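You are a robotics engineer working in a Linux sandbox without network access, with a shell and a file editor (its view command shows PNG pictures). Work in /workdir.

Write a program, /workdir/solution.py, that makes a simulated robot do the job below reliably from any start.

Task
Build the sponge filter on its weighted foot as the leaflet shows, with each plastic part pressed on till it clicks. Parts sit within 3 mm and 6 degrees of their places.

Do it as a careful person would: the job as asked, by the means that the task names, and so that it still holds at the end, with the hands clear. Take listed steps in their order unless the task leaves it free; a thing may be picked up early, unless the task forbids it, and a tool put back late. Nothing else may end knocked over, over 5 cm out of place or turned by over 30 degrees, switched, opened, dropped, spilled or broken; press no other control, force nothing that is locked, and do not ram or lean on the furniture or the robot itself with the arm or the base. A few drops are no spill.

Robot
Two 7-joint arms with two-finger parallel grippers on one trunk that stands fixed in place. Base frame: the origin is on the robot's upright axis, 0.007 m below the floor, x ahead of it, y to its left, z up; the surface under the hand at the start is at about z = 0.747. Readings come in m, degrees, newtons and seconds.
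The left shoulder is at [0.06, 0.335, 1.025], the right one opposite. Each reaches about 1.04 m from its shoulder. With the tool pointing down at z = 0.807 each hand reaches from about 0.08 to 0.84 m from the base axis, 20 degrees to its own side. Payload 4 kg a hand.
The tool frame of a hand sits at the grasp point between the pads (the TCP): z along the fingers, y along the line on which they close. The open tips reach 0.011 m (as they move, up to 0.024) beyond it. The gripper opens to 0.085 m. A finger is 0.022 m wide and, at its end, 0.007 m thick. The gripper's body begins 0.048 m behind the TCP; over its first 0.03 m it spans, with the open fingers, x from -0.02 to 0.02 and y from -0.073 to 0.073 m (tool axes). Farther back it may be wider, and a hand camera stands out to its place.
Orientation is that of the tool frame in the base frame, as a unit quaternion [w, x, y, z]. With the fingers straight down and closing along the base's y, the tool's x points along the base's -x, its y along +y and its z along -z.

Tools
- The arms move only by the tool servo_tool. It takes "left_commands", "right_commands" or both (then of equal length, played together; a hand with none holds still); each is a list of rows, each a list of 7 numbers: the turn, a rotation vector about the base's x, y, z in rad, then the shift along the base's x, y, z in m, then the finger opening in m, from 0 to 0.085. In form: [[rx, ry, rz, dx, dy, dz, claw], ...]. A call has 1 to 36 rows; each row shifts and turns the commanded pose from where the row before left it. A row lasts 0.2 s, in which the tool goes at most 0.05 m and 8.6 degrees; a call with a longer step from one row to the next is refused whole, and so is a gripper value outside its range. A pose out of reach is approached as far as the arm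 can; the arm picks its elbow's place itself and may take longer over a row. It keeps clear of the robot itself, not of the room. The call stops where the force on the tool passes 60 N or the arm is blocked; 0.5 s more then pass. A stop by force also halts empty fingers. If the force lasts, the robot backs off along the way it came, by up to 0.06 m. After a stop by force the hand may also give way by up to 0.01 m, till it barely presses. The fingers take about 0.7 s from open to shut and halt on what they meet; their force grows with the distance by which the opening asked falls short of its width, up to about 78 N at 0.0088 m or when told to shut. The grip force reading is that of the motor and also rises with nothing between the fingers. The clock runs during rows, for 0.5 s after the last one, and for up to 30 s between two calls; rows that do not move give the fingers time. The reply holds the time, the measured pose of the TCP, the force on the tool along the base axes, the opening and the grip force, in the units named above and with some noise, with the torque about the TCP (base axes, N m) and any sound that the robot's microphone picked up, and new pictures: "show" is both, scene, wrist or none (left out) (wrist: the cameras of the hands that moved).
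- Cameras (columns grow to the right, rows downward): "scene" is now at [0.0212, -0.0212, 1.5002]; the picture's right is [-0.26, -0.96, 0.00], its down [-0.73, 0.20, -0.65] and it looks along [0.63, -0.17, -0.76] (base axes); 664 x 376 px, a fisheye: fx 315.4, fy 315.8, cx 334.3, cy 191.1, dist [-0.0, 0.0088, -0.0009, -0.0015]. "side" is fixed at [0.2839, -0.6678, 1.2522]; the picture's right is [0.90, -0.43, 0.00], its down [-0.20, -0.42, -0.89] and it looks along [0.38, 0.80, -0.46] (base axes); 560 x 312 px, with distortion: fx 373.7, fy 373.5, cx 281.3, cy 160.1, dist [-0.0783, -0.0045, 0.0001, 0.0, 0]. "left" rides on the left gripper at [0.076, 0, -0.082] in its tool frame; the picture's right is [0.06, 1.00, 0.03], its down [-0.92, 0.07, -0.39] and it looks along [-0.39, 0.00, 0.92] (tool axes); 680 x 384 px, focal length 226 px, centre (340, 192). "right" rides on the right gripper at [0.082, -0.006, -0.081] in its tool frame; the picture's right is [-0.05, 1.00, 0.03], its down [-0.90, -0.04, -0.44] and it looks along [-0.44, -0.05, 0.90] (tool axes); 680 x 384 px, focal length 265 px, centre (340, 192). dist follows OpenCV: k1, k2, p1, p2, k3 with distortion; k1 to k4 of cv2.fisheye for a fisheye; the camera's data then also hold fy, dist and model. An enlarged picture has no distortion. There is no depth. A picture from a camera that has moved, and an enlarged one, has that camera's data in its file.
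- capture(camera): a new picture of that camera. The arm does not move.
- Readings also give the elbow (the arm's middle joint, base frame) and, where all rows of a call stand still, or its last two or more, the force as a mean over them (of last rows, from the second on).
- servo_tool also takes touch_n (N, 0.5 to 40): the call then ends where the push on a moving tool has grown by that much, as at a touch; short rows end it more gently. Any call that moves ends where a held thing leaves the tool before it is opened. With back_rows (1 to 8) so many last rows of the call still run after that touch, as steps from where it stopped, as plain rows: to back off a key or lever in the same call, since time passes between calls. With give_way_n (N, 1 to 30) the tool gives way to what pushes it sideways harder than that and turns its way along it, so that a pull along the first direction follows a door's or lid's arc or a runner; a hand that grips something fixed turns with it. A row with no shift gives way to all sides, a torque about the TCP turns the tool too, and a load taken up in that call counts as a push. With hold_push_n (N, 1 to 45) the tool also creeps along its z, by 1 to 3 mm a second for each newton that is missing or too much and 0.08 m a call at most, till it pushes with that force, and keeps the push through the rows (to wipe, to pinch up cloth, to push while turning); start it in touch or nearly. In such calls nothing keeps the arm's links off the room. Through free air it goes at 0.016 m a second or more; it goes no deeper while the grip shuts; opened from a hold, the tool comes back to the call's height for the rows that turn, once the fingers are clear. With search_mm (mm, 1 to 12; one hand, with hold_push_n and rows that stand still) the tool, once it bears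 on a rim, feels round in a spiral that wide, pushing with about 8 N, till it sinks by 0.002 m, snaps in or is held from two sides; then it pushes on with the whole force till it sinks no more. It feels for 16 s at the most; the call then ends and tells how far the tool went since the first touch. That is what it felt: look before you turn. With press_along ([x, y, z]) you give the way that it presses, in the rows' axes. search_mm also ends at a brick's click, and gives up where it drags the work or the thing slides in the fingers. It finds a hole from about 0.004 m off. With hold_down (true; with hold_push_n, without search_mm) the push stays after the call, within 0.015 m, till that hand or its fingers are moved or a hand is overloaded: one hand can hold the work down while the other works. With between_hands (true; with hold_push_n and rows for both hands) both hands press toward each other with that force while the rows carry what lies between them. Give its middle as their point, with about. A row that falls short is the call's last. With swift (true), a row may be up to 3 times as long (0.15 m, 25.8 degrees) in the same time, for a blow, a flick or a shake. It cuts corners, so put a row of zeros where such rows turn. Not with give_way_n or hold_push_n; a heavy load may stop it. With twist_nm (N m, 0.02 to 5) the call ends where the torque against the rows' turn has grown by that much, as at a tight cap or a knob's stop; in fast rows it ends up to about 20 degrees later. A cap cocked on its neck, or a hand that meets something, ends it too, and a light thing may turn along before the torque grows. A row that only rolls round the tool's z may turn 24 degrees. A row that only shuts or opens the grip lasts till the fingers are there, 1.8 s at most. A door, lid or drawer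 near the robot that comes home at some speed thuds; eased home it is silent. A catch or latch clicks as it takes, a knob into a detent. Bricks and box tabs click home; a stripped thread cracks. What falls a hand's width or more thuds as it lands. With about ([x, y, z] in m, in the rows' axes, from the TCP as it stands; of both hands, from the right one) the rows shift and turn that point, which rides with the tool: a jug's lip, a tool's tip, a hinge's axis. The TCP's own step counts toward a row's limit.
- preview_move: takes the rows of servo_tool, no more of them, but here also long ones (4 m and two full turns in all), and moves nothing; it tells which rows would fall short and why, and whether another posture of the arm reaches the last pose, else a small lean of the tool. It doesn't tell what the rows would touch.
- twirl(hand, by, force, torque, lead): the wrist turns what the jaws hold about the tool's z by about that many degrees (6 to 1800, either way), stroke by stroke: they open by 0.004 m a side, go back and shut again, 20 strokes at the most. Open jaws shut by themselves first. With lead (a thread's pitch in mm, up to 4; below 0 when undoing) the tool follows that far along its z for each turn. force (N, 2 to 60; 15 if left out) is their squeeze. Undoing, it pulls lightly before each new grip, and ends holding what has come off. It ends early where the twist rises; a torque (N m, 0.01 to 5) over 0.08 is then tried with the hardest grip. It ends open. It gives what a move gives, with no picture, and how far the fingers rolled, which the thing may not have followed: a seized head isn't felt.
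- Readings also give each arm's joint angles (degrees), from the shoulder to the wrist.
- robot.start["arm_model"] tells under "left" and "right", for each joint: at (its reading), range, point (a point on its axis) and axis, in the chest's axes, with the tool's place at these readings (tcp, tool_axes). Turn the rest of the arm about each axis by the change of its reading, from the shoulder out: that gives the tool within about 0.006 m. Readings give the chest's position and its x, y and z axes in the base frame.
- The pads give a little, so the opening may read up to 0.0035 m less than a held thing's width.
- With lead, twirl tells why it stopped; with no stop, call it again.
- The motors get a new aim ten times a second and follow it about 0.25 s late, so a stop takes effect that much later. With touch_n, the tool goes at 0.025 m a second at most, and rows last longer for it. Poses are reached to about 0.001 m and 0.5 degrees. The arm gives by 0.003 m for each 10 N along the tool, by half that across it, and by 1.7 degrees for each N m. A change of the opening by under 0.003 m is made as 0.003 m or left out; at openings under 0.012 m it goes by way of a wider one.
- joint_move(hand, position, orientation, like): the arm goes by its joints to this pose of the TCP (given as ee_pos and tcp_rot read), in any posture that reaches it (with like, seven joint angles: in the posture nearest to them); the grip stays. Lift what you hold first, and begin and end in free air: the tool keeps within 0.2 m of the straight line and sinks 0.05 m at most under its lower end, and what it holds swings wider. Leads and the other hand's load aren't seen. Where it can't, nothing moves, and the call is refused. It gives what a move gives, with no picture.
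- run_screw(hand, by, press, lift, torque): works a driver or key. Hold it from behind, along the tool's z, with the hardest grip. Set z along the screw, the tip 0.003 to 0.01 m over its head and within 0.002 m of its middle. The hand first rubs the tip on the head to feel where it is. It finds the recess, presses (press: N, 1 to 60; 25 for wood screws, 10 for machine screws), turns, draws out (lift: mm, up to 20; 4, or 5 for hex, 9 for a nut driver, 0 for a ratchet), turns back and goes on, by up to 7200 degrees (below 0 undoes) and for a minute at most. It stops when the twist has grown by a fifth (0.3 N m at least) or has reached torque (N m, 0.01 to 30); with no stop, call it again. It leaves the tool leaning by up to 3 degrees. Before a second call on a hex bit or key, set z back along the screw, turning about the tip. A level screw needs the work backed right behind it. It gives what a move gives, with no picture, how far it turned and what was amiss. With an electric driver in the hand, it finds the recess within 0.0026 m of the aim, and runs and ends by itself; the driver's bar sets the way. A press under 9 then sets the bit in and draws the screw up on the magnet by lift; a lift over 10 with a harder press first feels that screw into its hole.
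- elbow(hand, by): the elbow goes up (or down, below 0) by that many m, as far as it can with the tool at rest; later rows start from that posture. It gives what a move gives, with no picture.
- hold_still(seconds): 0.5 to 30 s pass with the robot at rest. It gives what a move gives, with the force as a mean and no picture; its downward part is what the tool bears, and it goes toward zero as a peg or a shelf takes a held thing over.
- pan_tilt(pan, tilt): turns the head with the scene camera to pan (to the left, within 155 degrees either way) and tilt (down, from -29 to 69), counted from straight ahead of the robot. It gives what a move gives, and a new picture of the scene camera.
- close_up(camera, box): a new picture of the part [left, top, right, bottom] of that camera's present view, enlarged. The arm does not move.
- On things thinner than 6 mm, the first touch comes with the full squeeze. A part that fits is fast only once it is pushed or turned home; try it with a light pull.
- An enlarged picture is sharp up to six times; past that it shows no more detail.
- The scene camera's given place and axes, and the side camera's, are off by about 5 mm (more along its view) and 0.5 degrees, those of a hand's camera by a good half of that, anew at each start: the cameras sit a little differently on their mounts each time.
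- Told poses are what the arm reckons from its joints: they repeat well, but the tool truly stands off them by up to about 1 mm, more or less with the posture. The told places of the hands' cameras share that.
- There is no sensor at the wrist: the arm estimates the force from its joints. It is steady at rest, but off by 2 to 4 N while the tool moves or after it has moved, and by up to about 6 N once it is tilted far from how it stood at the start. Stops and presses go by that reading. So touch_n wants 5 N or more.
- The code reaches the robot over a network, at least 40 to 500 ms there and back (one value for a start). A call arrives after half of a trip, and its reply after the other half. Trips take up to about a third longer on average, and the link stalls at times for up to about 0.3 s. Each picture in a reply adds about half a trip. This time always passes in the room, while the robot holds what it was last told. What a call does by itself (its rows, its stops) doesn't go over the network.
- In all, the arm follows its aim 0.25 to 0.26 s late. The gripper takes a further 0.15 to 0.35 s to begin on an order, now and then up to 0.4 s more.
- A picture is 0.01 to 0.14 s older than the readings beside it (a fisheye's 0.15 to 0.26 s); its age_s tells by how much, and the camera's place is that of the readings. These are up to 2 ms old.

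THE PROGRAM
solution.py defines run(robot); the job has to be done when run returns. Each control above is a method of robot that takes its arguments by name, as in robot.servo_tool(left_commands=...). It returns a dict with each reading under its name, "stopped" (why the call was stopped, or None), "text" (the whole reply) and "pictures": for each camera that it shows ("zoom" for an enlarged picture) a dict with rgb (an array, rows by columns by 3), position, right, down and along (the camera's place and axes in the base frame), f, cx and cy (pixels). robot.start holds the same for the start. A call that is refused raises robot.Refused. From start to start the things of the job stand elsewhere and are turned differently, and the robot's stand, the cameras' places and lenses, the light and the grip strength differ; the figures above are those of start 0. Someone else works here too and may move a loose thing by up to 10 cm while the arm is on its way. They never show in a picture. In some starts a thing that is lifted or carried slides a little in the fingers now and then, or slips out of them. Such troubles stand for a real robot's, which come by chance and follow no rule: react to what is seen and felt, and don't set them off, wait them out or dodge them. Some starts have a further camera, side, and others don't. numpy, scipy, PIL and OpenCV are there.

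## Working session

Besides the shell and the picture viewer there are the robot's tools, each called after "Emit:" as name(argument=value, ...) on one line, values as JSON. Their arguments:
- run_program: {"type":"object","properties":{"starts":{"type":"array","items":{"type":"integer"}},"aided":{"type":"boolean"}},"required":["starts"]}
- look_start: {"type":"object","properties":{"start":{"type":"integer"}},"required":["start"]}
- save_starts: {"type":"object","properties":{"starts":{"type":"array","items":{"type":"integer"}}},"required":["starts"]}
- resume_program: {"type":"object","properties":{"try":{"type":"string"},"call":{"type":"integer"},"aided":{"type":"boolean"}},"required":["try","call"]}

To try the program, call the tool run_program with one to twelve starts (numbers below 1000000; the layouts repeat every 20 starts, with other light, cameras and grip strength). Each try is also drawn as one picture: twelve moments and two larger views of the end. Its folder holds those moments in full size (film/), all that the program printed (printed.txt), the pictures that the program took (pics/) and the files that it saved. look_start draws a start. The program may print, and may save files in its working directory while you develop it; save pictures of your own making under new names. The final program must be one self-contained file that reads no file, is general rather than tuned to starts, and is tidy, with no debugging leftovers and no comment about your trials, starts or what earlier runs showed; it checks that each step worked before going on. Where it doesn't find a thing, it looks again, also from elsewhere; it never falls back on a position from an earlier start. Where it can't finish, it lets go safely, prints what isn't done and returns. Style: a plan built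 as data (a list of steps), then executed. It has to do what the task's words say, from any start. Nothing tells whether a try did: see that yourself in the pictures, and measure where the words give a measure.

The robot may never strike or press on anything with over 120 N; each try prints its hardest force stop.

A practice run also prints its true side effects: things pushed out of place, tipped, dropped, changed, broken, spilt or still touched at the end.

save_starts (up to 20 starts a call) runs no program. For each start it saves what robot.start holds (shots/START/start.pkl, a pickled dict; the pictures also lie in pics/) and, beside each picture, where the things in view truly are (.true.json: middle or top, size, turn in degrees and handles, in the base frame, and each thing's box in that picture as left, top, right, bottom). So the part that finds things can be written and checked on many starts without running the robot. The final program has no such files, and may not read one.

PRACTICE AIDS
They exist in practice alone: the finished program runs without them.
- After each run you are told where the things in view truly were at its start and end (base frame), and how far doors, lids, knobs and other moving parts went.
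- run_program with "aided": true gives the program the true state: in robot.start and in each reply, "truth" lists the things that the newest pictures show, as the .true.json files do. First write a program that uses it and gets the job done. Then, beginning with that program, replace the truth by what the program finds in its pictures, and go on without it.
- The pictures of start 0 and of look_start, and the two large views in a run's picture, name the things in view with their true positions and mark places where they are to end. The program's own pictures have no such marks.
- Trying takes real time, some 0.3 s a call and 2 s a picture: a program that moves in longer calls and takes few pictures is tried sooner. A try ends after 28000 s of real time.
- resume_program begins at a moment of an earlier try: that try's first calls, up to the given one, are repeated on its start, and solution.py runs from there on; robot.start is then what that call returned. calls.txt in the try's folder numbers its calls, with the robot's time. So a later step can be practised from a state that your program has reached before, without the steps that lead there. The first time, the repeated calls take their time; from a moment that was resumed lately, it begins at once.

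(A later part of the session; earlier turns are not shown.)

```bash
cd /workdir; cat dev/src/10_*.py dev/src/20_*.py
```

```text
import copy
import itertools
from contextlib import suppress
from dataclasses import dataclass, field, replace
from functools import cache, cached_property
from operator import attrgetter, itemgetter

import cv2
import numpy as np
from scipy.linalg import block_diag
from scipy.spatial import KDTree
from scipy.spatial.transform import Rotation

MM = 0.001
X, Y, Z = np.eye(3)
first = itemgetter(0)


# ---------------------------------------------------------------- geometry

def unit(v):
    v = np.asarray(v, float)
    return v / np.maximum(np.linalg.norm(v, axis=-1, keepdims=True), 1e-12)


def turn(axis, degrees):
    return cv2.Rodrigues(np.radians(degrees) * np.asarray(axis, float))[0]


def rotation_vector(R):
    return Rotation.from_matrix(R).as_rotvec()


def pointing(heading, tilt, roll=0):
    """The turn of a tool that points this far up from straight down; unrolled, it has its camera on top."""
    return turn(Z, heading) @ turn(Y, -tilt) @ turn(X, 180) @ turn(Z, roll)


def angle_between(a, b):
    return np.degrees(np.arccos(np.clip(unit(a) @ unit(b), -1, 1)))


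def turn_between(a, b):
    return np.degrees(np.arccos(np.clip(((a.R * b.R).sum() - 1) / 2, -1, 1)))


def heading_of(v):
    return np.degrees(np.arctan2(v[1], v[0]))


def level_part(v):
    return v * (1, 1, 0)


def grid(*axes):
    return np.stack(np.meshgrid(*axes, indexing="ij"), -1).reshape(-1, len(axes))


def spaced(a, b, step):
    """Values or points from a to b, both included, at most step apart."""
    return np.linspace(a, b, int(np.ceil(np.linalg.norm(np.subtract(b, a)) / step)) + 1)


def thinned(items, count):
    return items[np.linspace(0, len(items) - 1, min(count, len(items))).astype(int)]


def circle(radius, z, count):
    a = np.arange(count) * 2 * np.pi / count
    return np.c_[radius * np.cos(a), radius * np.sin(a), np.full(count, z)]


class Pose:
    """A rigid motion; pose @ other chains poses or moves points."""

    def __init__(self, R=None, p=(0, 0, 0)):
        self.R = np.eye(3) if R is None else np.asarray(R, float)
        self.p = np.asarray(p, float)
        self.x, self.y, self.z = self.R.T

    def __matmul__(self, other):
        if isinstance(other, Pose):
            return Pose(self.R @ other.R, self.R @ other.p + self.p)
        return np.asarray(other) @ self.R.T + self.p

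    @property
    def inverse(self):
        return Pose(self.R.T, -self.R.T @ self.p)

    def shifted(self, by):
        return Pose(self.R, self.p + by)

    def turned(self, R, about):
        return Pose(R @ self.R, R @ (self.p - about) + about)

    def way_to(self, other):
        """The rotation vector and the shift that lead to the other pose."""
        return np.r_[rotation_vector(other.R @ self.R.T), other.p - self.p]

    def halfway_to(self, other):
        way = self.way_to(other) / 2
        return Pose(cv2.Rodrigues(way[:3])[0] @ self.R, self.p + way[3:])

    def tilted_to(self, tilt):
        """Its turn, changed by the least that sets its z at this angle from the vertical."""
        return turn(unit(np.cross(Z, self.z)), tilt - angle_between(Z, self.z)) @ self.R


class Round:
    """A solid of revolution. Its outline runs upward as (radius, height) in mm; marks are circles on its faces."""

    def __init__(self, outline, marks=(), pose=Pose()):
        self.outline = np.array(outline) * MM
        self.circles = np.array([*outline, *marks]) * MM
        self.bands = [(a, b) for a, b in zip(self.outline, self.outline[1:]) if b[1] > a[1]]
        self.pose = pose
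        self.hulls = [pose @ np.vstack([circle(*a, 24), circle(*b, 24)]) for a, b in self.bands]

    def skin(self, step):
        closed = [(0, self.outline[0, 1]), *self.outline, (0, self.outline[-1, 1])]
        rings = np.vstack([spaced(a, b, step)[1:] for a, b in zip(closed, closed[1:])])
        return self.pose @ np.vstack([circle(r, z, int(2 * np.pi * r / step) + 1) for r, z in rings])

    def edges(self, eye, step):
        """Points and tangents of its circles and of its contour as seen from the eye."""
        eye = self.pose.inverse @ eye
        points = [circle(r, z, int(2 * np.pi * r / step) + 3) for r, z in self.circles]
        tangents = [np.c_[-p[:, 1], p[:, 0], 0 * p[:, 2]] for p in points]
        for (r0, z0), (r1, z1) in self.bands:
            cosine = (r0 + (eye[2] - z0) * (r1 - r0) / (z1 - z0)) / max(np.hypot(*eye[:2]), 1e-9)
            for side in (-1, 1) if abs(cosine) < 1 else ():
                a = np.arctan2(eye[1], eye[0]) + side * np.arccos(cosine)
                out = np.array([np.cos(a), np.sin(a), 0])
                line = spaced(out * r0 + Z * z0, out * r1 + Z * z1, step)
                points.append((line[1:] + line[:-1]) / 2)
                tangents.append(line[1:] - line[:-1])
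        return self.pose @ np.vstack(points), unit(np.vstack(tangents)) @ self.pose.R.T

    def hides(self, eye, points):
        back = self.pose.inverse
        eye, points = back @ eye, back @ points
        (r0, z0), (r1, z1) = np.transpose(self.bands, (1, 2, 0))[..., None]
        (x, y, z), (dx, dy, dz) = points.T, unit(eye - points).T + 1e-9
        enter, leave = np.sort([(z0 - z) / dz, (z1 - z) / dz], 0).clip(0.4 * MM, np.linalg.norm(eye - points, axis=1))
        probes = np.array([enter, leave, np.clip(-(x * dx + y * dy) / (dx * dx + dy * dy), enter, leave)])
        radius = r0 + (r1 - r0) * (z + probes * dz - z0) / (z1 - z0)
        return ((np.hypot(x + probes * dx, y + probes * dy) < radius - 0.02 * MM) & (enter < leave)).any((0, 1))


class Block:
    """A box between two corners in mm. Lines, if given, are the edges by which it is known in a picture."""

    def __init__(self, low, high, lines=None, pose=Pose()):
        self.low, self.high = np.minimum(low, high) * MM, np.maximum(low, high) * MM
        self.pose = pose
        corners = grid(*zip(self.low, self.high))
        self.hulls = [pose @ corners]
        self.lines = (np.array(lines) * MM if lines else
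                      [(a, b) for a, b in itertools.combinations(corners, 2) if (a != b).sum() == 1])

    def skin(self, step):
        points = grid(*(spaced(a, b, step) for a, b in zip(self.low, self.high)))
        return self.pose @ points[(np.isclose(points, self.low) | np.isclose(points, self.high)).any(1)]

    def edges(self, eye, step):
        lines = [spaced(a, b, step) for a, b in self.lines]
        points = np.vstack([(line[1:] + line[:-1]) / 2 for line in lines])
        return self.pose @ points, unit(np.vstack([np.diff(line, axis=0) for line in lines])) @ self.pose.R.T

    def hides(self, eye, points):
        back = self.pose.inverse
        eye, points = back @ eye, back @ points
        way = eye - points + 1e-12
        a, b = (self.low + 0.02 * MM - points) / way, (self.high - 0.02 * MM - points) / way
        enter, leave = np.minimum(a, b).max(1).clip(0), np.maximum(a, b).min(1)
        return (enter < leave) & (leave < 1)


class Shape:
    """A rigid thing made of rounds and blocks."""

    def __init__(self, *pieces, grain=2.5 * MM):
        self.pieces, self.grain = pieces, grain
        self.hulls = [hull for piece in pieces for hull in piece.hulls]
        self.corners = np.vstack(self.hulls)
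        self.radius, self.height = self.corners[:, 1:].max(0)
        self.middle = Z * (self.height + self.corners[:, 2].min()) / 2
        self.reach = np.linalg.norm(self.corners - self.middle, axis=1).max()

    @cached_property
    def skin(self):
        return np.vstack([piece.skin(self.grain) for piece in self.pieces])

    def hides(self, pose, eye, points):
        back = pose.inverse
        return np.any([piece.hides(back @ eye, back @ points) for piece in self.pieces], 0)

    def edges(self, pose, eye, step):
        """Points and tangents of the edges that the eye can see."""
        found = [piece.edges(pose.inverse @ eye, step) for piece in self.pieces]
        points, tangents = pose @ np.vstack([f[0] for f in found]), np.vstack([f[1] for f in found]) @ pose.R.T
        seen = ~self.hides(pose, eye, points)
        return points[seen], tangents[seen]

    def pieces_at(self, pose):
        pieces = [copy.copy(piece) for piece in self.pieces]
        for piece in pieces:
            piece.pose, piece.hulls = pose @ piece.pose, [pose @ hull for hull in piece.hulls]
        return pieces

    def centred(self, R, middle):
        return Pose(R, middle - R @ self.middle)

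    def rest_height(self, R):
        """How high its middle is over a level surface on which it rests, turned by R."""
        return -((self.corners - self.middle) @ R[2]).min()


# ---------------------------------------------------------------- pictures and model fitting

EDGE_CONTRAST = 0.035


@dataclass
class Picture:
    """A picture in which the table is about (1, 1, 1).

    Screens are (shape, pose) of what may be in the way; doubt is how far off the camera's place may be.
    """

    image: np.ndarray
    camera: Pose
    f: float
    centre: np.ndarray
    screens: tuple = ()
    doubt: float = 0.01 * MM
    fisheye: list = None

    @property
    def size(self):
        return np.array(self.image.shape[1::-1])

    def behind(self, *screens):
        return replace(self, screens=(*self.screens, *screens))

    def shifted(self, by):
        """The picture as if the camera, and all that is in its way, stood elsewhere."""
        return replace(self, camera=self.camera.shifted(by), screens=[(shape, pose.shifted(by)) for shape, pose in self.screens])

    def project(self, points):
        q = (points - self.camera.p) @ self.camera.R
        flat = q[..., :2] / np.maximum(q[..., 2:], 0.005)
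        if self.fisheye is not None:
            angle = np.arctan(np.linalg.norm(flat, axis=-1, keepdims=True))
            flat = unit(flat) * angle * np.polyval([*self.fisheye[::-1], 1], angle ** 2)
        return self.f * flat + self.centre

    def ray(self, pixels):
        q = (np.asarray(pixels) - self.centre) / self.f
        return q @ self.camera.R[:, :2].T + self.camera.z

    def on_level(self, pixels, z):
        ray = self.ray(pixels)
        return self.camera.p + ray * (z - self.camera.p[2]) / ray[..., 2:]

    def scale(self, point):
        """Pixels to a metre at this point."""
        return self.f / ((point - self.camera.p) @ self.camera.z)

    def firmness(self, point):
        """The inverse covariance of the camera's place, which is least sure along the view of this point."""
        ray = unit(point - self.camera.p)
        return (np.eye(3) - 0.9 * np.outer(ray, ray)) / self.doubt ** 2

    def shows(self, points):
        pixels = self.project(points)
        seen = ((pixels > 3) & (pixels < self.size - 4)).all(1)
        for shape, pose in self.screens:
            seen &= ~shape.hides(pose, self.camera.p, points)
        return seen

    def sample(self, pixels):
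        u, v = np.atleast_2d(*np.moveaxis(pixels.astype(np.float32), -1, 0))
        colours = cv2.remap(self.image, u, v, cv2.INTER_LINEAR, borderMode=cv2.BORDER_REPLICATE)
        return colours.reshape(pixels.shape[:-1] + self.image.shape[2:])

    def window(self, point, half, pixel):
        """The square of this half width round a point, resampled to this pixel size (both in m)."""
        shrink = pixel * self.scale(point)
        count = int(2 * half / pixel) | 1
        corner = self.project(point) - shrink * (count // 2)
        image = cv2.GaussianBlur(self.image, (0, 0), 0.4 * shrink) if shrink > 1.3 else self.image
        image = cv2.warpAffine(image, np.c_[shrink * np.eye(2), corner], (count, count),
                               flags=cv2.INTER_LINEAR | cv2.WARP_INVERSE_MAP, borderMode=cv2.BORDER_REPLICATE)
        return replace(self, image=image, f=self.f / shrink, centre=(self.centre - corner) / shrink)

    def silhouette(self, shape, pose):
        mask = np.zeros(self.image.shape[:2], np.uint8)
        for hull in shape.hulls:
            pixels = np.round(np.clip(self.project(pose @ hull), -2e4, 2e4) * 16).astype(np.int32)
            cv2.fillConvexPoly(mask, cv2.convexHull(pixels), 1, shift=4)
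        return mask

    def outline(self, shape, pose, step):
        """The points of the shape's visible edges, their pixels and the edges' normals in the picture."""
        points, tangents = shape.edges(pose, self.camera.p, step)
        seen = self.shows(points)
        points, tangents = points[seen], tangents[seen]
        pixels = self.project(points)
        along = unit(self.project(points + 0.1 * MM * tangents) - pixels)
        return points, pixels, np.c_[-along[:, 1], along[:, 0]]

    def surface(self, shape, pose):
        """Pixels spread over what can be seen of the shape."""
        points = pose @ thinned(shape.skin, 701)
        return self.project(points[self.behind((shape, pose)).shows(points)])

    def nearest_edges(self, pixels, normals, span):
        """For each pixel, the offset along its normal to the likeliest edge within the span, and how sure that is."""
        offsets = np.arange(-np.ceil(span) - 2, np.ceil(span) + 2.1, 0.5)
        line = pixels[:, None] + offsets[:, None] * normals[:, None]
        along = np.c_[normals[:, 1], -normals[:, 0]][:, None]
        colours = np.mean([self.sample(line + k * along) for k in (-2, -1, 0, 1, 2)], 0)
        slope = np.linalg.norm(colours[:, 3:] - colours[:, :-3], axis=2)
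        contrast = (slope / (np.linalg.norm(colours[:, 3:] + colours[:, :-3], axis=2) / 2 + 0.3))[:, 1:-1]
        before, here, after = slope[:, :-2], slope[:, 1:-1], slope[:, 2:]
        place = (offsets[1:-4] + 0.75) + 0.25 * (after - before) / np.maximum(2 * here - before - after, 1e-6)
        sure = contrast ** 2 / (contrast ** 2 + EDGE_CONTRAST ** 2) * (here >= before) * (here > after)
        place = np.where(sure > 0, place, 0)
        best = np.arange(len(pixels)), (sure * contrast ** 0.3 * np.exp(-(place / span) ** 2)).argmax(1)
        return place[best], sure[best]


@dataclass
class Fit:
    """A shape at a pose that may be off by shift (m) along and by swing (degrees) about these axes.

    Once it is refined, support is the share of its edges that the pictures show.
    """

    shape: Shape
    pose: Pose
    shift: object = 0.02
    swing: object = 30
    axes: np.ndarray = field(default_factory=lambda: np.eye(3))
    support: float = 0.0

    @property
    def middle(self):
        return self.pose @ self.shape.middle

    @property
    def firmness(self):
        frame = np.kron(np.eye(2), self.axes)
        return frame / np.r_[np.radians(self.swing) * np.ones(3), self.shift * np.ones(3)] ** 2 @ frame.T


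def refine(guesses, pictures, span=2 * MM):
    """Fit the guesses to the edges in the pictures, which may each slide by about their doubt."""
    fits = [replace(guess) for guess in guesses]
    prior = block_diag(*(fit.firmness for fit in fits), *(picture.firmness(fits[0].middle) for picture in pictures))
    state = np.zeros(len(prior))
    for share in (1, 1, 0.7, 0.5, 0.35, 0.25, 0, 0, 0):
        normal, right = prior.copy(), -prior @ state
        for i, fit in enumerate(fits):
            met = [[0.0] * 3]
            for k, picture in enumerate(pictures):
                columns = np.r_[6 * i + np.arange(6), 6 * len(fits) + 3 * k + np.arange(3)]
                slide = state[columns[6:]]
                others = [(other.shape, other.pose.shifted(slide)) for other in fits if other is not fit]
                scale = picture.scale(fit.middle)
                points, pixels, normals = picture.behind(*others).outline(fit.shape, fit.pose.shifted(slide), 5 / scale)
                if len(points) < 8:
                    continue
                reach = max(share * span * scale, 2.5)
                offsets, sure = picture.nearest_edges(pixels, normals, reach)
                lean = ((pixels - picture.centre) * normals).sum(1) / picture.f
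                pull = (np.c_[normals, -lean] @ picture.camera.R.T) * picture.scale(points)[:, None]
                rows = np.c_[np.cross(points - fit.middle, pull), pull, pull]
                weights = sure / (1 + (2.5 * offsets / reach) ** 2) ** 2 / reach ** 2
                normal[np.ix_(columns, columns)] += rows.T @ (rows * weights[:, None])
                right[columns] += rows.T @ (offsets * weights)
                met.append(sure * np.exp(-(offsets / max(1.2, 0.25 * MM * scale)) ** 2))
            fit.support = np.concatenate(met).mean()
        change = np.linalg.solve(normal, right)
        state += change
        for fit, (swing, shift) in zip(fits, change[:6 * len(fits)].reshape(-1, 2, 3)):
            fit.pose = fit.pose.turned(cv2.Rodrigues(swing)[0], fit.middle).shifted(shift)
    return fits


def blurred(image, sigma):
    return cv2.GaussianBlur(np.float32(image), (0, 0), sigma)


def grown(mask, pixels):
    return cv2.dilate(mask, cv2.getStructuringElement(cv2.MORPH_ELLIPSE, (2 * pixels + 1,) * 2))


def depth_in(mask):
    """How far each pixel lies inside the mask."""
    return cv2.distanceTransform(np.uint8(mask), cv2.DIST_L2, 5)


def edge_maps(image):
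    """For each of eight directions of the normal, how much each pixel looks like such an edge."""
    image = blurred(image, 0.6)
    gx, gy = cv2.Sobel(image, -1, 1, 0, scale=1 / 8), cv2.Sobel(image, -1, 0, 1, scale=1 / 8)
    xx, xy, yy = (gx * gx).sum(2), (gx * gy).sum(2), (gy * gy).sum(2)
    power = xx + yy + 1e-9
    sure = power / (power + (EDGE_CONTRAST * (np.linalg.norm(image, axis=2) + 0.3)) ** 2)
    angles = np.arange(8) * np.pi / 8
    return [blurred(sure * ((c * c * xx + 2 * c * s * xy + s * s * yy) / power) ** 4, 0.7)
            for c, s in zip(np.cos(angles), np.sin(angles))]


class Matcher:
    """Scores a shape in one picture for small offsets of its middle, by edges and by colour."""

    def __init__(self, shape, picture, middle, offsets, colour, pixel):
        self.shape, self.whole, self.middle, self.colour, self.pixel = shape, picture, middle, colour, pixel
        shifts = (picture.project(middle + offsets) - picture.project(middle)) / (pixel * picture.scale(middle))
        shifts = shifts.clip(-70, 70)
        self.slack = int(np.abs(shifts).max()) + 1
        self.shifts = tuple(np.round(shifts).astype(int).T[::-1] + self.slack)
        stretch = np.linalg.norm(picture.ray(picture.project(middle)))
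        self.view = picture.window(middle, 1.3 * stretch * shape.reach + (self.slack + 7) * pixel, pixel)
        maps = edge_maps(self.view.image) + ([np.float32(colour(self.view.image))] if colour else [])
        self.maps = np.lib.stride_tricks.sliding_window_view(np.array(maps), (2 * self.slack + 1,) * 2, (1, 2))

    def mean(self, channels, pixels):
        u, v = np.clip(np.round(pixels).astype(int) - self.slack, 0, self.maps.shape[1] - 1).T
        return self.maps[channels, v, u].sum(0) / (len(pixels) + 3)

    def colour_in(self, mask):
        pixels = thinned(np.argwhere(mask)[:, ::-1], 97)
        points = self.view.camera.p + self.view.ray(pixels) * self.view.f / self.view.scale(self.middle)
        return self.mean(8, pixels[self.whole.shows(points)])

    def scores(self, R):
        pose = self.shape.centred(R, self.middle)
        points, _, normals = self.whole.outline(self.shape, pose, 2.5 * self.pixel)
        channels = np.round(np.arctan2(normals[:, 1], normals[:, 0]) * 8 / np.pi).astype(int) % 8
        score = self.mean(channels, self.view.project(points))
        if self.colour:
            mask = self.view.silhouette(self.shape, pose)
            score = score + 0.6 * (self.colour_in(mask) - self.colour_in(grown(mask, 4) - grown(mask, 1)))
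        return grown(score, round(self.whole.doubt / self.pixel))[self.shifts]


def search(shape, pictures, middle, turns, offsets, colour=None, pixel=None):
    """Try the shape in each of the turns with its middle at each of the offsets: (score, pose), the best first."""
    matchers = [Matcher(shape, picture, middle, offsets, colour, pixel or shape.reach / 28) for picture in pictures]
    hits = []
    for R in turns:
        scores = np.mean([matcher.scores(R) for matcher in matchers], 0)
        hits.append((scores.max(), shape.centred(R, middle + offsets[scores == scores.max()].mean(0))))
    return sorted(hits, key=first, reverse=True)


def offsets_within(extents, step):
    return grid(*(spaced(-extent, extent, step) for extent in extents))


def tones(image):
    """Lightness, redness and blueness of each pixel, as logarithms; all three are 0 for the table."""
    r, g, b = np.moveaxis(np.log((image + 0.05) / 1.05), -1, 0)
    return np.stack([(r + g + b) / 3, r - g, b - g], -1)


def colour_within(lightness, redness, blueness):
    """A function that tells, from 0 to 1, how well pixels keep within these ranges of tones."""
    low, high = np.float32([lightness, redness, blueness]).T

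    def likeness(image):
        seen = tones(image)
        beyond = np.maximum(low - seen, seen - high).clip(0) / np.float32([0.2, 0.06, 0.06])
        return np.exp(-(beyond ** 2).sum(-1))

    return likeness


def commonest_colour(colours):
    """The colour round which most of these colours lie."""
    spread = tones(colours / np.median(colours)) / (0.25, 0.05, 0.05)
    near = np.linalg.norm(thinned(spread, 150)[:, None] - spread, axis=2) < 1.5
    return np.median(colours[near[near.sum(1).argmax()]], 0) + 1e-3
```

```bash
cd /workdir; cat dev/src/30_*.py dev/src/40_*.py dev/src/50_*.py
```

```text
# ---------------------------------------------------------------- the things of the job and the plan

@dataclass
class Pinch:
    """A hold for the pads: across this width, anywhere from low to high on the frame's z (all in mm)."""

    width: float
    low: float
    high: float
    azimuths: range = range(0, 360, 15)
    frame: Pose = Pose()


def by_the_ends(length):
    return Pinch(length, -4, 4, range(0, 360, 180), Pose(np.c_[-Y, Z, -X], Z * length * MM / 2))


@dataclass(eq=False)
class Thing:
    """Rests are the (tilt, spin) in which it can lie on a level; leans are those that an edge or a fall may add.

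    Squeeze is by how much the opening asked falls short of its width when it is carried.
    """

    name: str
    shape: Shape
    colour: object
    rests: tuple
    leans: tuple = ()
    pinches: tuple = ()
    squeeze: float = 5 * MM
    round: bool = True
    reversible: bool = False
    soft: bool = False

    def turns(self, tilt, spin, step=12):
        if self.round:
            step /= max(np.sin(np.radians(tilt)), 1e-3)
        circuit = 180 if self.reversible and tilt % 90 == 0 else 360
        return [turn(Z, yaw) @ turn(Y, tilt) @ turn(Z, spin) for yaw in np.arange(0, circuit, step)]

    @property
    def end_for_end(self):
        return Pose().turned(turn(X, 180), self.shape.middle)


def ring(name, height, colour, **traits):
    shape = Shape(Round([(28.5, 0), (28.5, height)], [(13, 0), (13, height)]))
    return Thing(name, shape, colour, (UPRIGHT, LYING), ((15, 0),), (Pinch(57, 1, height - 1), by_the_ends(height)),
                 reversible=True, **traits)


UPRIGHT, LYING, UPSIDE_DOWN = (0, 0), (90, 0), (180, 0)
DARK = colour_within((-3, -0.7), (-0.14, 0.14), (-0.1, 0.22))
GREEN = colour_within((-2, -0.2), (-1.3, -0.25), (-0.9, -0.1))

FOOT = Thing("weighted foot", Shape(Round([(42, 0), (45, 3), (45, 11), (40, 16), (7, 16), (7, 27), (6, 28)])),
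             colour_within((-3, -0.35), (-0.14, 0.1), (-0.02, 0.22)), (UPRIGHT,))
CORE = Thing("slotted core", Shape(Round([(10.8, 0), (10.8, 99.2), (10, 100)], [(8, 0), (8, 100)])),
             GREEN, (UPRIGHT, LYING), pinches=(Pinch(21.6, 45, 98),))
CERAMIC = ring("ceramic ring", 20, colour_within((-0.3, 0.6), (0.02, 0.13), (-0.26, -0.09)), squeeze=3 * MM)
COARSE = ring("coarse sponge", 36, colour_within((-2, 0), (-1.5, -0.4), (0.5, 1.2)), squeeze=2.3 * MM, soft=True)
FINE = ring("fine sponge", 28, DARK, squeeze=2.3 * MM, soft=True)
STONE = Thing("air stone", Shape(Round([(5, 0), (6, 1), (6, 29), (5, 30)])),
              colour_within((-1.2, 0.4), (-0.7, -0.28), (0.16, 0.44)), (UPRIGHT, LYING), ((72, 0),),
              (Pinch(12, 8, 29), by_the_ends(30)), reversible=True)
CAP = Thing("sponge cap",
            Shape(Round([(23, 0), (23, 4), (15, 4), (15, 29), (12, 32), (7.5, 32), (7.5, 41), (6.5, 42)], [(5.5, 42)])),
            GREEN, (UPRIGHT, (108, 0)), ((15, 0), (88, 0), (128, 0), UPSIDE_DOWN), (Pinch(30, 6, 29),),
            squeeze=4 * MM, soft=True)
TUBE = Thing("lift tube", Shape(Round([(10, 0), (10, 56)], [(8.5, 0), (8.5, 56)])),
             colour_within((-0.8, 0.4), (-0.55, -0.17), (-0.4, -0.06)), (LYING, UPRIGHT), ((76, 0),),
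             (Pinch(20, 8, 54), by_the_ends(56)), squeeze=3 * MM, reversible=True)
SPOUT = Thing("outlet spout",
              Shape(Round([(13.5, 0), (13.5, 29.4), (11, 32), (4, 32), (4, 39), (3, 40)], [(11.5, 0)]),
                    Round([(7.75, 5), (7.75, 28.1)], [(5.75, 28.1)], Pose(turn(Y, 90), 20 * MM * Z))),
              DARK, ((90, 79), (90, -79), UPRIGHT),
              ((110, 80), (110, -80), (130, 75), (130, -75), (70, 80), (70, -80), (90, 180), (40, 0), (150, 0)),
              (Pinch(41.6, 14, 26, range(90, 360, 180), Pose(p=7.3 * MM * X)), Pinch(27, 1, 28), by_the_ends(40)),
              round=False)
INLET = Thing("air inlet", Shape(Round([(8, 0), (8, 13), (4, 15), (2.2, 15), (2.2, 20), (2.8, 20), (1.9, 26)], [(5.2, 0)])),
              colour_within((-2, 0.3), (0.55, 2), (-0.5, 0.3)), (LYING, UPRIGHT), ((70, 0), (115, 0)),
              (Pinch(16, 1, 13), by_the_ends(26)))
RINGS = CERAMIC, COARSE, FINE
PARTS = FOOT, COARSE, FINE, CERAMIC, CORE, CAP, SPOUT, TUBE, STONE, INLET

BOARD_HEIGHT = 9 * MM
BOARDS = tuple(Thing("board", Shape(Block((-80, -105, 0), (80, 105, 9)), grain=3 * MM),
                     colour_within((-1, -0.15), (0.13, 0.33), (-0.55, -0.1)), (UPRIGHT,), round=False, reversible=True)
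               for _ in range(2))
PEGS = Shape(*(Round([(6.5, 9), (6.5, 17)], pose=Pose(p=(x, 0.073, 0))) for x in (-0.04, 0.04)))

LEAFLET = Shape(Block((-210, 0, 0), (210, 3, 300)), grain=5 * MM)
LEAFLET_LEAN = 28
PANELS = np.array([(x, 0, z) for z in (225, 138, 51) for x in (-150, -50, 50, 150)]) * MM
RING_PANELS = 3, 4, 5


@dataclass
class Step:
    """A part goes on from above: its lower end meets the filter at the mouth and is home at the seat.

    Both are heights over the foot's underside.
    """

    part: Thing
    mouth: float
    seat: float
    clicks: bool


def build_plan(rings):
    """The leaflet's steps, with the rings in this order."""
    ring_seats = 16 * MM + np.cumsum([0] + [part.shape.height for part in rings])
    return [
        Step(CORE, 28 * MM, 16 * MM, clicks=True),
        *(Step(part, 116 * MM, seat, clicks=False) for part, seat in zip(rings, ring_seats)),
        Step(STONE, 116 * MM, 98 * MM, clicks=False),
        Step(CAP, 128 * MM, 101 * MM, clicks=True),
        Step(TUBE, 143 * MM, 133 * MM, clicks=True),
        Step(SPOUT, 189 * MM, 177 * MM, clicks=True),
        Step(INLET, 217 * MM, 209 * MM, clicks=True),
    ]
# ---------------------------------------------------------------- finding the things in pictures

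WORK_AREA = (0.25, 1.1), (-0.85, 0.8)


@dataclass
class Sighting:
    """Where a thing seems to be from one eye, with the share of its picture that agrees."""

    score: float
    pose: Pose
    eye: np.ndarray

    def middle_when(self, thing, R, level):
        """The point of the line of sight at which the thing's middle is if it rests turned by R."""
        ray = self.pose @ thing.shape.middle - self.eye
        under = 0 if thing is FOOT or thing in BOARDS else BOARD_HEIGHT / 2
        return self.eye + ray * (level + under + thing.shape.rest_height(R) - self.eye[2]) / ray[2]


def peaks(response, least, share, radius, count):
    """The middles of the highest hills of a response, each cut off at this share of its height."""
    found = []
    while len(found) < count and response.max() > least:
        _, height, _, top = cv2.minMaxLoc(response)
        near = cv2.circle(np.zeros(response.shape, np.uint8), top, int(radius), 1, -1)
        hills = cv2.connectedComponents(near * (response > share * height))[1]
        hill = hills == hills[top[::-1]]
        response[grown(np.uint8(hill), 3) > 0] = 0
        found.append(np.argwhere(hill).mean(0)[::-1])
    return found


class TableMap:
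    """Close-ups from one place, joined to a picture of the table's plane at 1 mm a pixel and evened out in light."""

    def __init__(self, pictures, level):
        (near, far), (right, left) = WORK_AREA
        eye = pictures[0].camera.p
        chart = Picture(np.zeros((round((far - near) / MM), round((left - right) / MM), 3), np.float32),
                        Pose(np.c_[-Y, -X, -Z], eye), (eye[2] - level) / MM, np.array([left - eye[1], far - eye[0]]) / MM)
        self.chart, self.level = chart, level
        self.points = chart.on_level(np.dstack(np.meshgrid(*map(np.arange, chart.size))), level)
        total = np.full((*self.points.shape[:2], 1), 1e-6, np.float32)
        for picture in pictures:
            pixels = np.float32(picture.project(self.points))
            weight = replace(picture, image=depth_in(np.pad(np.ones(picture.size[::-1] - 2), 1)).clip(0, 40))
            weight = weight.sample(pixels)[..., None]
            chart.image += picture.sample(pixels) * weight
            total += weight
        chart.image /= total
        self.open = total[..., 0] >= 1
        for screen in pictures[0].screens:
            self.cover(*screen)
        self.even_out()
        chart.image[total[..., 0] < 1] = 1

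    def even_out(self):
        small = cv2.resize(self.chart.image * self.open[..., None], None, fx=0.125, fy=0.125, interpolation=cv2.INTER_AREA)
        light = np.ones_like(small)
        for sigma in (20, 12, 8):
            bare = (np.linalg.norm(tones(small / light) / (0.35, 0.09, 0.09), axis=2, keepdims=True) < 1).repeat(3, 2)
            light = (blurred(small * bare, sigma) + 0.01 * light) / (blurred(bare, sigma) + 0.01)
        self.chart.image /= cv2.resize(light, tuple(self.chart.size))

    def cover(self, shape, pose):
        self.open &= grown(self.chart.silhouette(shape, pose), 5) == 0

    def claim(self, thing, pose):
        """Take the pixels of this thing out of the search for others."""
        inside = grown(self.chart.silhouette(thing.shape, pose), 3) > 0
        self.open[inside] &= thing.colour(self.chart.image[inside]) < 0.2

    def colour_spots(self, thing):
        """Pixels round which the thing's colour gathers in about its size."""
        likeness = thing.colour(blurred(self.chart.image, 1)[::2, ::2]) * self.open[::2, ::2]
        size = thing.shape.radius / (2 * MM)
        return peaks(blurred(likeness, 0.7 * size) - blurred(likeness, 2 * size), 0.06, 0.35, thing.shape.reach / MM, 4)

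    def circle_spots(self, thing):
        """Pixels round which edges form a circle as wide as the thing."""
        maps = edge_maps(blurred(self.chart.image, 1)[::2, ::2])
        rim = np.round(circle(thing.shape.radius / (2 * MM), 0, 16)).astype(int)
        response = np.mean([np.roll(grown(maps[k % 8], 1), (-v, -u), (0, 1)) for k, (u, v, _) in enumerate(rim)], 0)
        return peaks(blurred(response, 0.7) * (depth_in(self.open) > 10)[::2, ::2], 0.3, 0.7, thing.shape.radius / MM, 2)

    def sightings(self, thing):
        """The thing tried in all its rests at its likely spots; the best come first."""
        spots = self.colour_spots(thing)
        if thing in (FOOT, *RINGS):
            spots += [spot for spot in self.circle_spots(thing) if all(np.linalg.norm(spot - s) > 8 for s in spots)]
        score = attrgetter("score")
        return sorted((max((self.sighting(thing, rest, 2 * spot) for rest in thing.rests), key=score) for spot in spots),
                      key=score, reverse=True)

    def sighting(self, thing, rest, pixel):
        shape, eye, turns = thing.shape, self.chart.camera.p, thing.turns(*rest, 3 if thing in BOARDS else 12)
        rough = Sighting(0, shape.centred(turns[0], self.chart.on_level(pixel, self.level)), eye)
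        step, slack = max(shape.reach / 40, 0.8 * MM), min(0.5 * shape.reach, 0.04)
        score, pose = search(shape, [self.chart], rough.middle_when(thing, turns[0], self.level), turns,
                             offsets_within((slack, slack, 0), step), thing.colour, step)[0]
        return Sighting(score * (1 if rest[0] == thing.rests[0][0] else 0.9), pose, eye)

    def bare_points(self):
        """Points of the table with nothing round them."""
        bare = np.linalg.norm(tones(blurred(self.chart.image, 2)) / (0.5, 0.1, 0.1), axis=2) < 1
        return self.points[::20, ::20][depth_in(np.pad((bare & self.open)[:-1], ((0, 1), (0, 0))))[::20, ::20] > 25]

    def clutter(self):
        """Points that cover all else of some size on the table, each thing taken for a heap."""
        odd = np.linalg.norm(tones(blurred(self.chart.image, 2)) / (1.1, 0.25, 0.25), axis=2) > 1
        heaps = grown(np.uint8(depth_in(odd & self.open) > 12), 12)
        heights = np.minimum(15 + 1.5 * depth_in(heaps), 110) * MM
        return (self.points + heights[..., None] * Z)[::6, ::6][heaps[::6, ::6] > 0]


def colour_share(thing, pose, pictures):
    shares = [thing.colour(picture.sample(pixels)) for picture in pictures
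              if len(pixels := picture.surface(thing.shape, pose))]
    return np.concatenate([[0.0], *shares]).mean()


def merit(thing, fit, pictures):
    """How well edges and colour bear a fit out, from 0 to 1."""
    return fit.support * (0.7 + 0.3 * colour_share(thing, fit.pose, pictures))


SURE = 0.4
ON_THE_LEVEL = {"shift": np.array([0.02, 0.02, 0.0001]), "swing": np.array([0.03, 0.03, 10])}


def best_poses(hits, count):
    return [pose for _, pose in sorted(hits, key=first, reverse=True)[:count]]


def best_fit(thing, guesses, pictures, **doubts):
    """Refine each of these poses: the merit and the pose of the best fit."""
    span = max(2 * MM, thing.shape.reach / 20)
    fits = [refine([Fit(thing.shape, pose, **doubts)], pictures, span)[0] for pose in guesses]
    return max(((merit(thing, fit, pictures), fit.pose) for fit in fits), key=first)


def measured_pose(thing, sighting, pictures, level):
    """The thing's pose in pictures from two places, or None if it isn't about where it was sighted."""
    slack, step, doubts = (0.035, 0.035, 0.02) if thing is FOOT else (0.018, 0.018, 0.012), 12, {}
    if thing in BOARDS:
        slack, step, doubts = (0.02, 0.02, 0), 3, ON_THE_LEVEL
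    offsets = offsets_within(slack, max(thing.shape.reach / 28, 0.8 * MM))
    hits, best = [], (0, None)
    for rests in (thing.rests, thing.leans):
        if rests and best[0] < 0.65:
            for turns in (thing.turns(*rest, step) for rest in rests):
                middle = sighting.middle_when(thing, turns[0], level)
                hits += search(thing.shape, pictures, middle, turns, offsets, thing.colour)[:2]
            best = best_fit(thing, best_poses(hits, 5), pictures, **doubts)
    if best[0] < SURE:
        return None
    return core_right_way_up(best[1], pictures) if thing is CORE else best[1]


def core_right_way_up(pose, pictures):
    """The core's slots come nearer to its lower end than to its upper one."""
    def slots_near_lower_end(pose):
        points = pose @ np.vstack([circle(10.8 * MM, z * MM, 90) for z in (14, 16, 18)])
        return sum(np.abs(np.diff(picture.sample(picture.project(points))[:, 1]))
                   @ picture.behind((CORE.shape, pose)).shows(points)[1:] for picture in pictures)

    if pose.z[2] > 0.9:
        return pose
    return max(pose, pose @ CORE.end_for_end, key=slots_near_lower_end)


def find_pegs(board, pictures):
    """The poses of the pairs of pegs that stand on the board."""
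    ends = [board @ Pose(turn(Z, angle)) for angle in (0, 180)]
    fits = [refine([Fit(PEGS, end, 2 * MM, 0.5)], pictures)[0] for end in ends]
    return [fit.pose for fit in fits if fit.support > 0.25]


def find_leaflet(picture, places):
    """The rough pose of the leaflet at one of these places, or None. It is known by its dark first and last drawings."""
    light = replace(picture, image=blurred(tones(picture.image)[..., 0], 4 * MM * picture.scale(places.mean(0))))
    ink = (PANELS[[0, -1], None] + offsets_within((0.025, 0, 0), 0.025) - 0.01 * Z).reshape(-1, 3)
    paper = (PANELS[1:-1, None] + grid((-0.034, 0.034), [0], (-0.015, 0.008))).reshape(-1, 3)
    hits = []
    for yaw in range(-126, -53, 3):
        R = turn(Z, yaw) @ turn(X, -LEAFLET_LEAN)
        dark, white = (light.sample(picture.project(places[:, None] + probes @ R.T)) for probes in (ink, paper))
        scores = white.mean(1) - 2 * white.std(1) - dark.mean(1) - dark.std(1)
        hits.append((scores.max(), Pose(R, places[scores.argmax()])))
    score, pose = max(hits, key=first)
    return pose if score > 0.4 else None


def fitted_leaflet(picture, rough):
    turns = [turn(Z, yaw) @ rough.R for yaw in range(-12, 13)]
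    hits = search(LEAFLET, [picture], rough @ LEAFLET.middle, turns, offsets_within((0.03, 0.03, 0), 2 * MM), pixel=2.5 * MM)
    return refine([Fit(LEAFLET, hits[0][1], **ON_THE_LEVEL)], [picture], 4 * MM)[0].pose


def read_ring_order(picture, leaflet):
    """The rings in the order of the panels that bring them in, each drawn in the middle of its panel."""
    drawn = {CERAMIC: (-0.5, 0.1, -0.2), COARSE: (-1.1, -0.8, 0.6), FINE: (-1.4, 0, 0)}

    def tone(panel, aside):
        patch = PANELS[panel - 1] + aside * X + offsets_within((0.01, 0, 0.006), 2 * MM)
        return np.median(tones(picture.sample(picture.project(leaflet @ patch))), 0)

    seen = np.array([tone(panel, 0) - tone(panel, -0.036) for panel in RING_PANELS])
    return min(itertools.permutations(RINGS), key=lambda order: ((seen - [drawn[part] for part in order]) ** 2).sum())
# ---------------------------------------------------------------- what is known of the table

ROUGH_TABLE_HEIGHT = 0.74


class Setback(Exception):
    """Something did not go as meant, and has to be taken up anew from what is seen."""


class Relief:
    """The heights of what stands on the table, on a grid of 1 mm. Rough points are given a wide berth."""

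    CORNER, ROWS, COLUMNS = np.array([0.2, -1.0, 0]), 1000, 2000

    def __init__(self, level, exact, rough):
        berth = cv2.dilate(self.layer(level, rough + 6 * MM * Z), np.ones((21, 21), np.uint8))
        heights = np.maximum(self.layer(level, exact), berth)
        self.widened = cache(lambda margin: grown(heights, margin) if margin < 10 else
                             cv2.dilate(heights, np.ones((2 * margin + 1,) * 2, np.uint8)))

    def cells(self, points):
        return np.int32(np.round(points[:, :2] / MM) @ (self.COLUMNS, 1))

    def layer(self, level, points):
        heights = np.full(self.ROWS * self.COLUMNS, level, np.float32)
        np.maximum.at(heights, self.cells(points - self.CORNER).clip(0, len(heights) - 1), np.float32(points[:, 2]))
        return heights.reshape(self.ROWS, self.COLUMNS)

    def clearance(self, points, places, margin):
        """For the points moved to each of the places, their least height over all within the margin (mm) of them."""
        places = np.atleast_2d(places)
        under = self.widened(margin).take(self.cells(places - self.CORNER)[:, None] + self.cells(points), mode="clip")
        return (np.float32(points[:, 2]) - under).min(1) + places[:, 2]


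class Scene:
    """Built are the parts of the filter so far, with their poses on the foot; the socket is the last that clicked."""

    def __init__(self):
        self.level = ROUGH_TABLE_HEIGHT
        self.bare = grid(spaced(0.4, 0.8, 0.02), spaced(-0.4, 0.4, 0.02), [self.level])
        self.clutter = np.empty((0, 3))
        self.foot = self.leaflet = None
        self.built, self.socket = {FOOT: Pose()}, FOOT
        self.sighted, self.measured, self.pegs = {}, {}, {}

    @property
    def top(self):
        return self.foot @ self.built[self.socket] @ (self.socket.shape.height * Z)

    def filter_shape(self, without=None):
        pieces = [(part.shape, pose) for part, pose in self.built.items() if part is not without]
        return Shape(*(piece for shape, pose in pieces for piece in shape.pieces_at(pose)))

    def screens(self):
        return [(shape, pose) for shape, pose in ((self.filter_shape(), self.foot), (LEAFLET, self.leaflet)) if pose]

    def relief(self, without=None):
        exact = [(thing.shape, pose) for thing, pose in self.measured.items() if thing is not without]
        exact += [(PEGS, pose) for poses in self.pegs.values() for pose in poses] + [(self.filter_shape(), self.foot)]
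        rough = [(thing.shape, seen[0].pose) for thing, seen in self.sighted.items()
                 if seen and thing is not without and thing not in self.measured] + [(LEAFLET, self.leaflet)]
        exact, rough = ([pose @ shape.skin for shape, pose in things if pose] for things in (exact, rough))
        return Relief(self.level, np.vstack([np.empty((0, 3)), *exact]), np.vstack([self.clutter, *rough]))

    def take_in(self, table):
        """Note anew from a map of the table where all loose things seem to be. Gives their sightings."""
        self.sighted, self.measured, self.pegs = {}, {}, {}
        for screen in self.screens():
            table.cover(*screen)
        for thing in (*PARTS, *BOARDS):
            if not (self.foot and thing in self.built):
                self.sighted[thing] = table.sightings(thing)
                for sighting in self.sighted[thing][:1]:
                    table.claim(thing, sighting.pose)
        for thing, sightings in self.sighted.items():
            for sighting in sightings[:1]:
                table.cover(thing.shape, sighting.pose)
        self.bare, self.clutter = table.bare_points(), table.clutter()
        return self.sighted

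    def measure(self, thing, pictures):
        """Find a sighted thing's pose in pictures from two places. Tells whether they show it."""
        pose = measured_pose(thing, self.sighted[thing][0], pictures, self.level)
        if pose is None:
            return False
        lowest = (pose @ thing.shape.corners)[:, 2].min()
        gap = min(lowest - self.level, lowest - self.level - BOARD_HEIGHT, key=abs)
        self.measured[thing] = pose.shifted(-gap * Z) if self.foot and gap < 3 * MM else pose
        if thing in BOARDS:
            self.pegs[thing] = find_pegs(pose, pictures)
        else:
            self.clutter = self.clutter[np.linalg.norm(level_part(self.clutter - pose.p), axis=1) > 0.07]
        return True

    def neighbours(self, thing, within):
        """The sighted things that come within this distance of the thing, the nearest first."""
        middle = self.sighted[thing][0].pose @ thing.shape.middle
        gaps = {other: np.linalg.norm(level_part(seen[0].pose @ other.shape.skin - middle), axis=1).min() - thing.shape.radius
                for other, seen in self.sighted.items() if seen and other is not thing}
        return sorted((other for other in gaps if gaps[other] < within), key=gaps.get)

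    def free_spots(self):
        """A bare spot with room round it in easy reach of each hand."""
        spots = self.bare[self.relief().clearance(np.zeros((1, 3)), self.bare, 60) > -MM]
        return [min(spots, key=lambda spot: np.hypot(spot[0] - 0.52, spot[1] - y)) for y in (-0.1, 0.1) if len(spots)]

    def forget(self, thing):
        self.sighted.pop(thing, None)
        self.measured.pop(thing, None)

    def add(self, step, pose):
        """Note that the step's part, seen at this pose on the foot, is home."""
        self.forget(step.part)
        self.built[step.part] = Pose(pose.tilted_to(0), step.seat * Z + (0 if step.clicks else level_part(pose.p)))
        if step.clicks:
            self.socket = step.part

    def follow_filter(self, picture):
        """Find the filter again, in case it has been moved. Tells whether the picture shows it."""
        shape, hits = self.filter_shape(), []
        for reach in (0, 0.12):
            for offset in offsets_within((reach, reach, 0), 0.04):
                middle = self.foot @ shape.middle + offset
                if picture.shows(middle[None])[0]:
                    hits += search(shape, [picture], middle, [self.foot.R], offsets_within((0.022, 0.022, 0), MM),
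                                   pixel=1.5 * MM)
            fits = [refine([Fit(shape, pose, **ON_THE_LEVEL)], [picture], 3 * MM)[0] for pose in best_poses(hits, 3)]
            best = max(fits, key=attrgetter("support"), default=None)
            if best and best.support > SURE:
                if np.linalg.norm(best.pose.p - self.foot.p) > 6 * MM:
                    self.foot = Pose(self.foot.R, best.pose.p)
                return True
        return False
```

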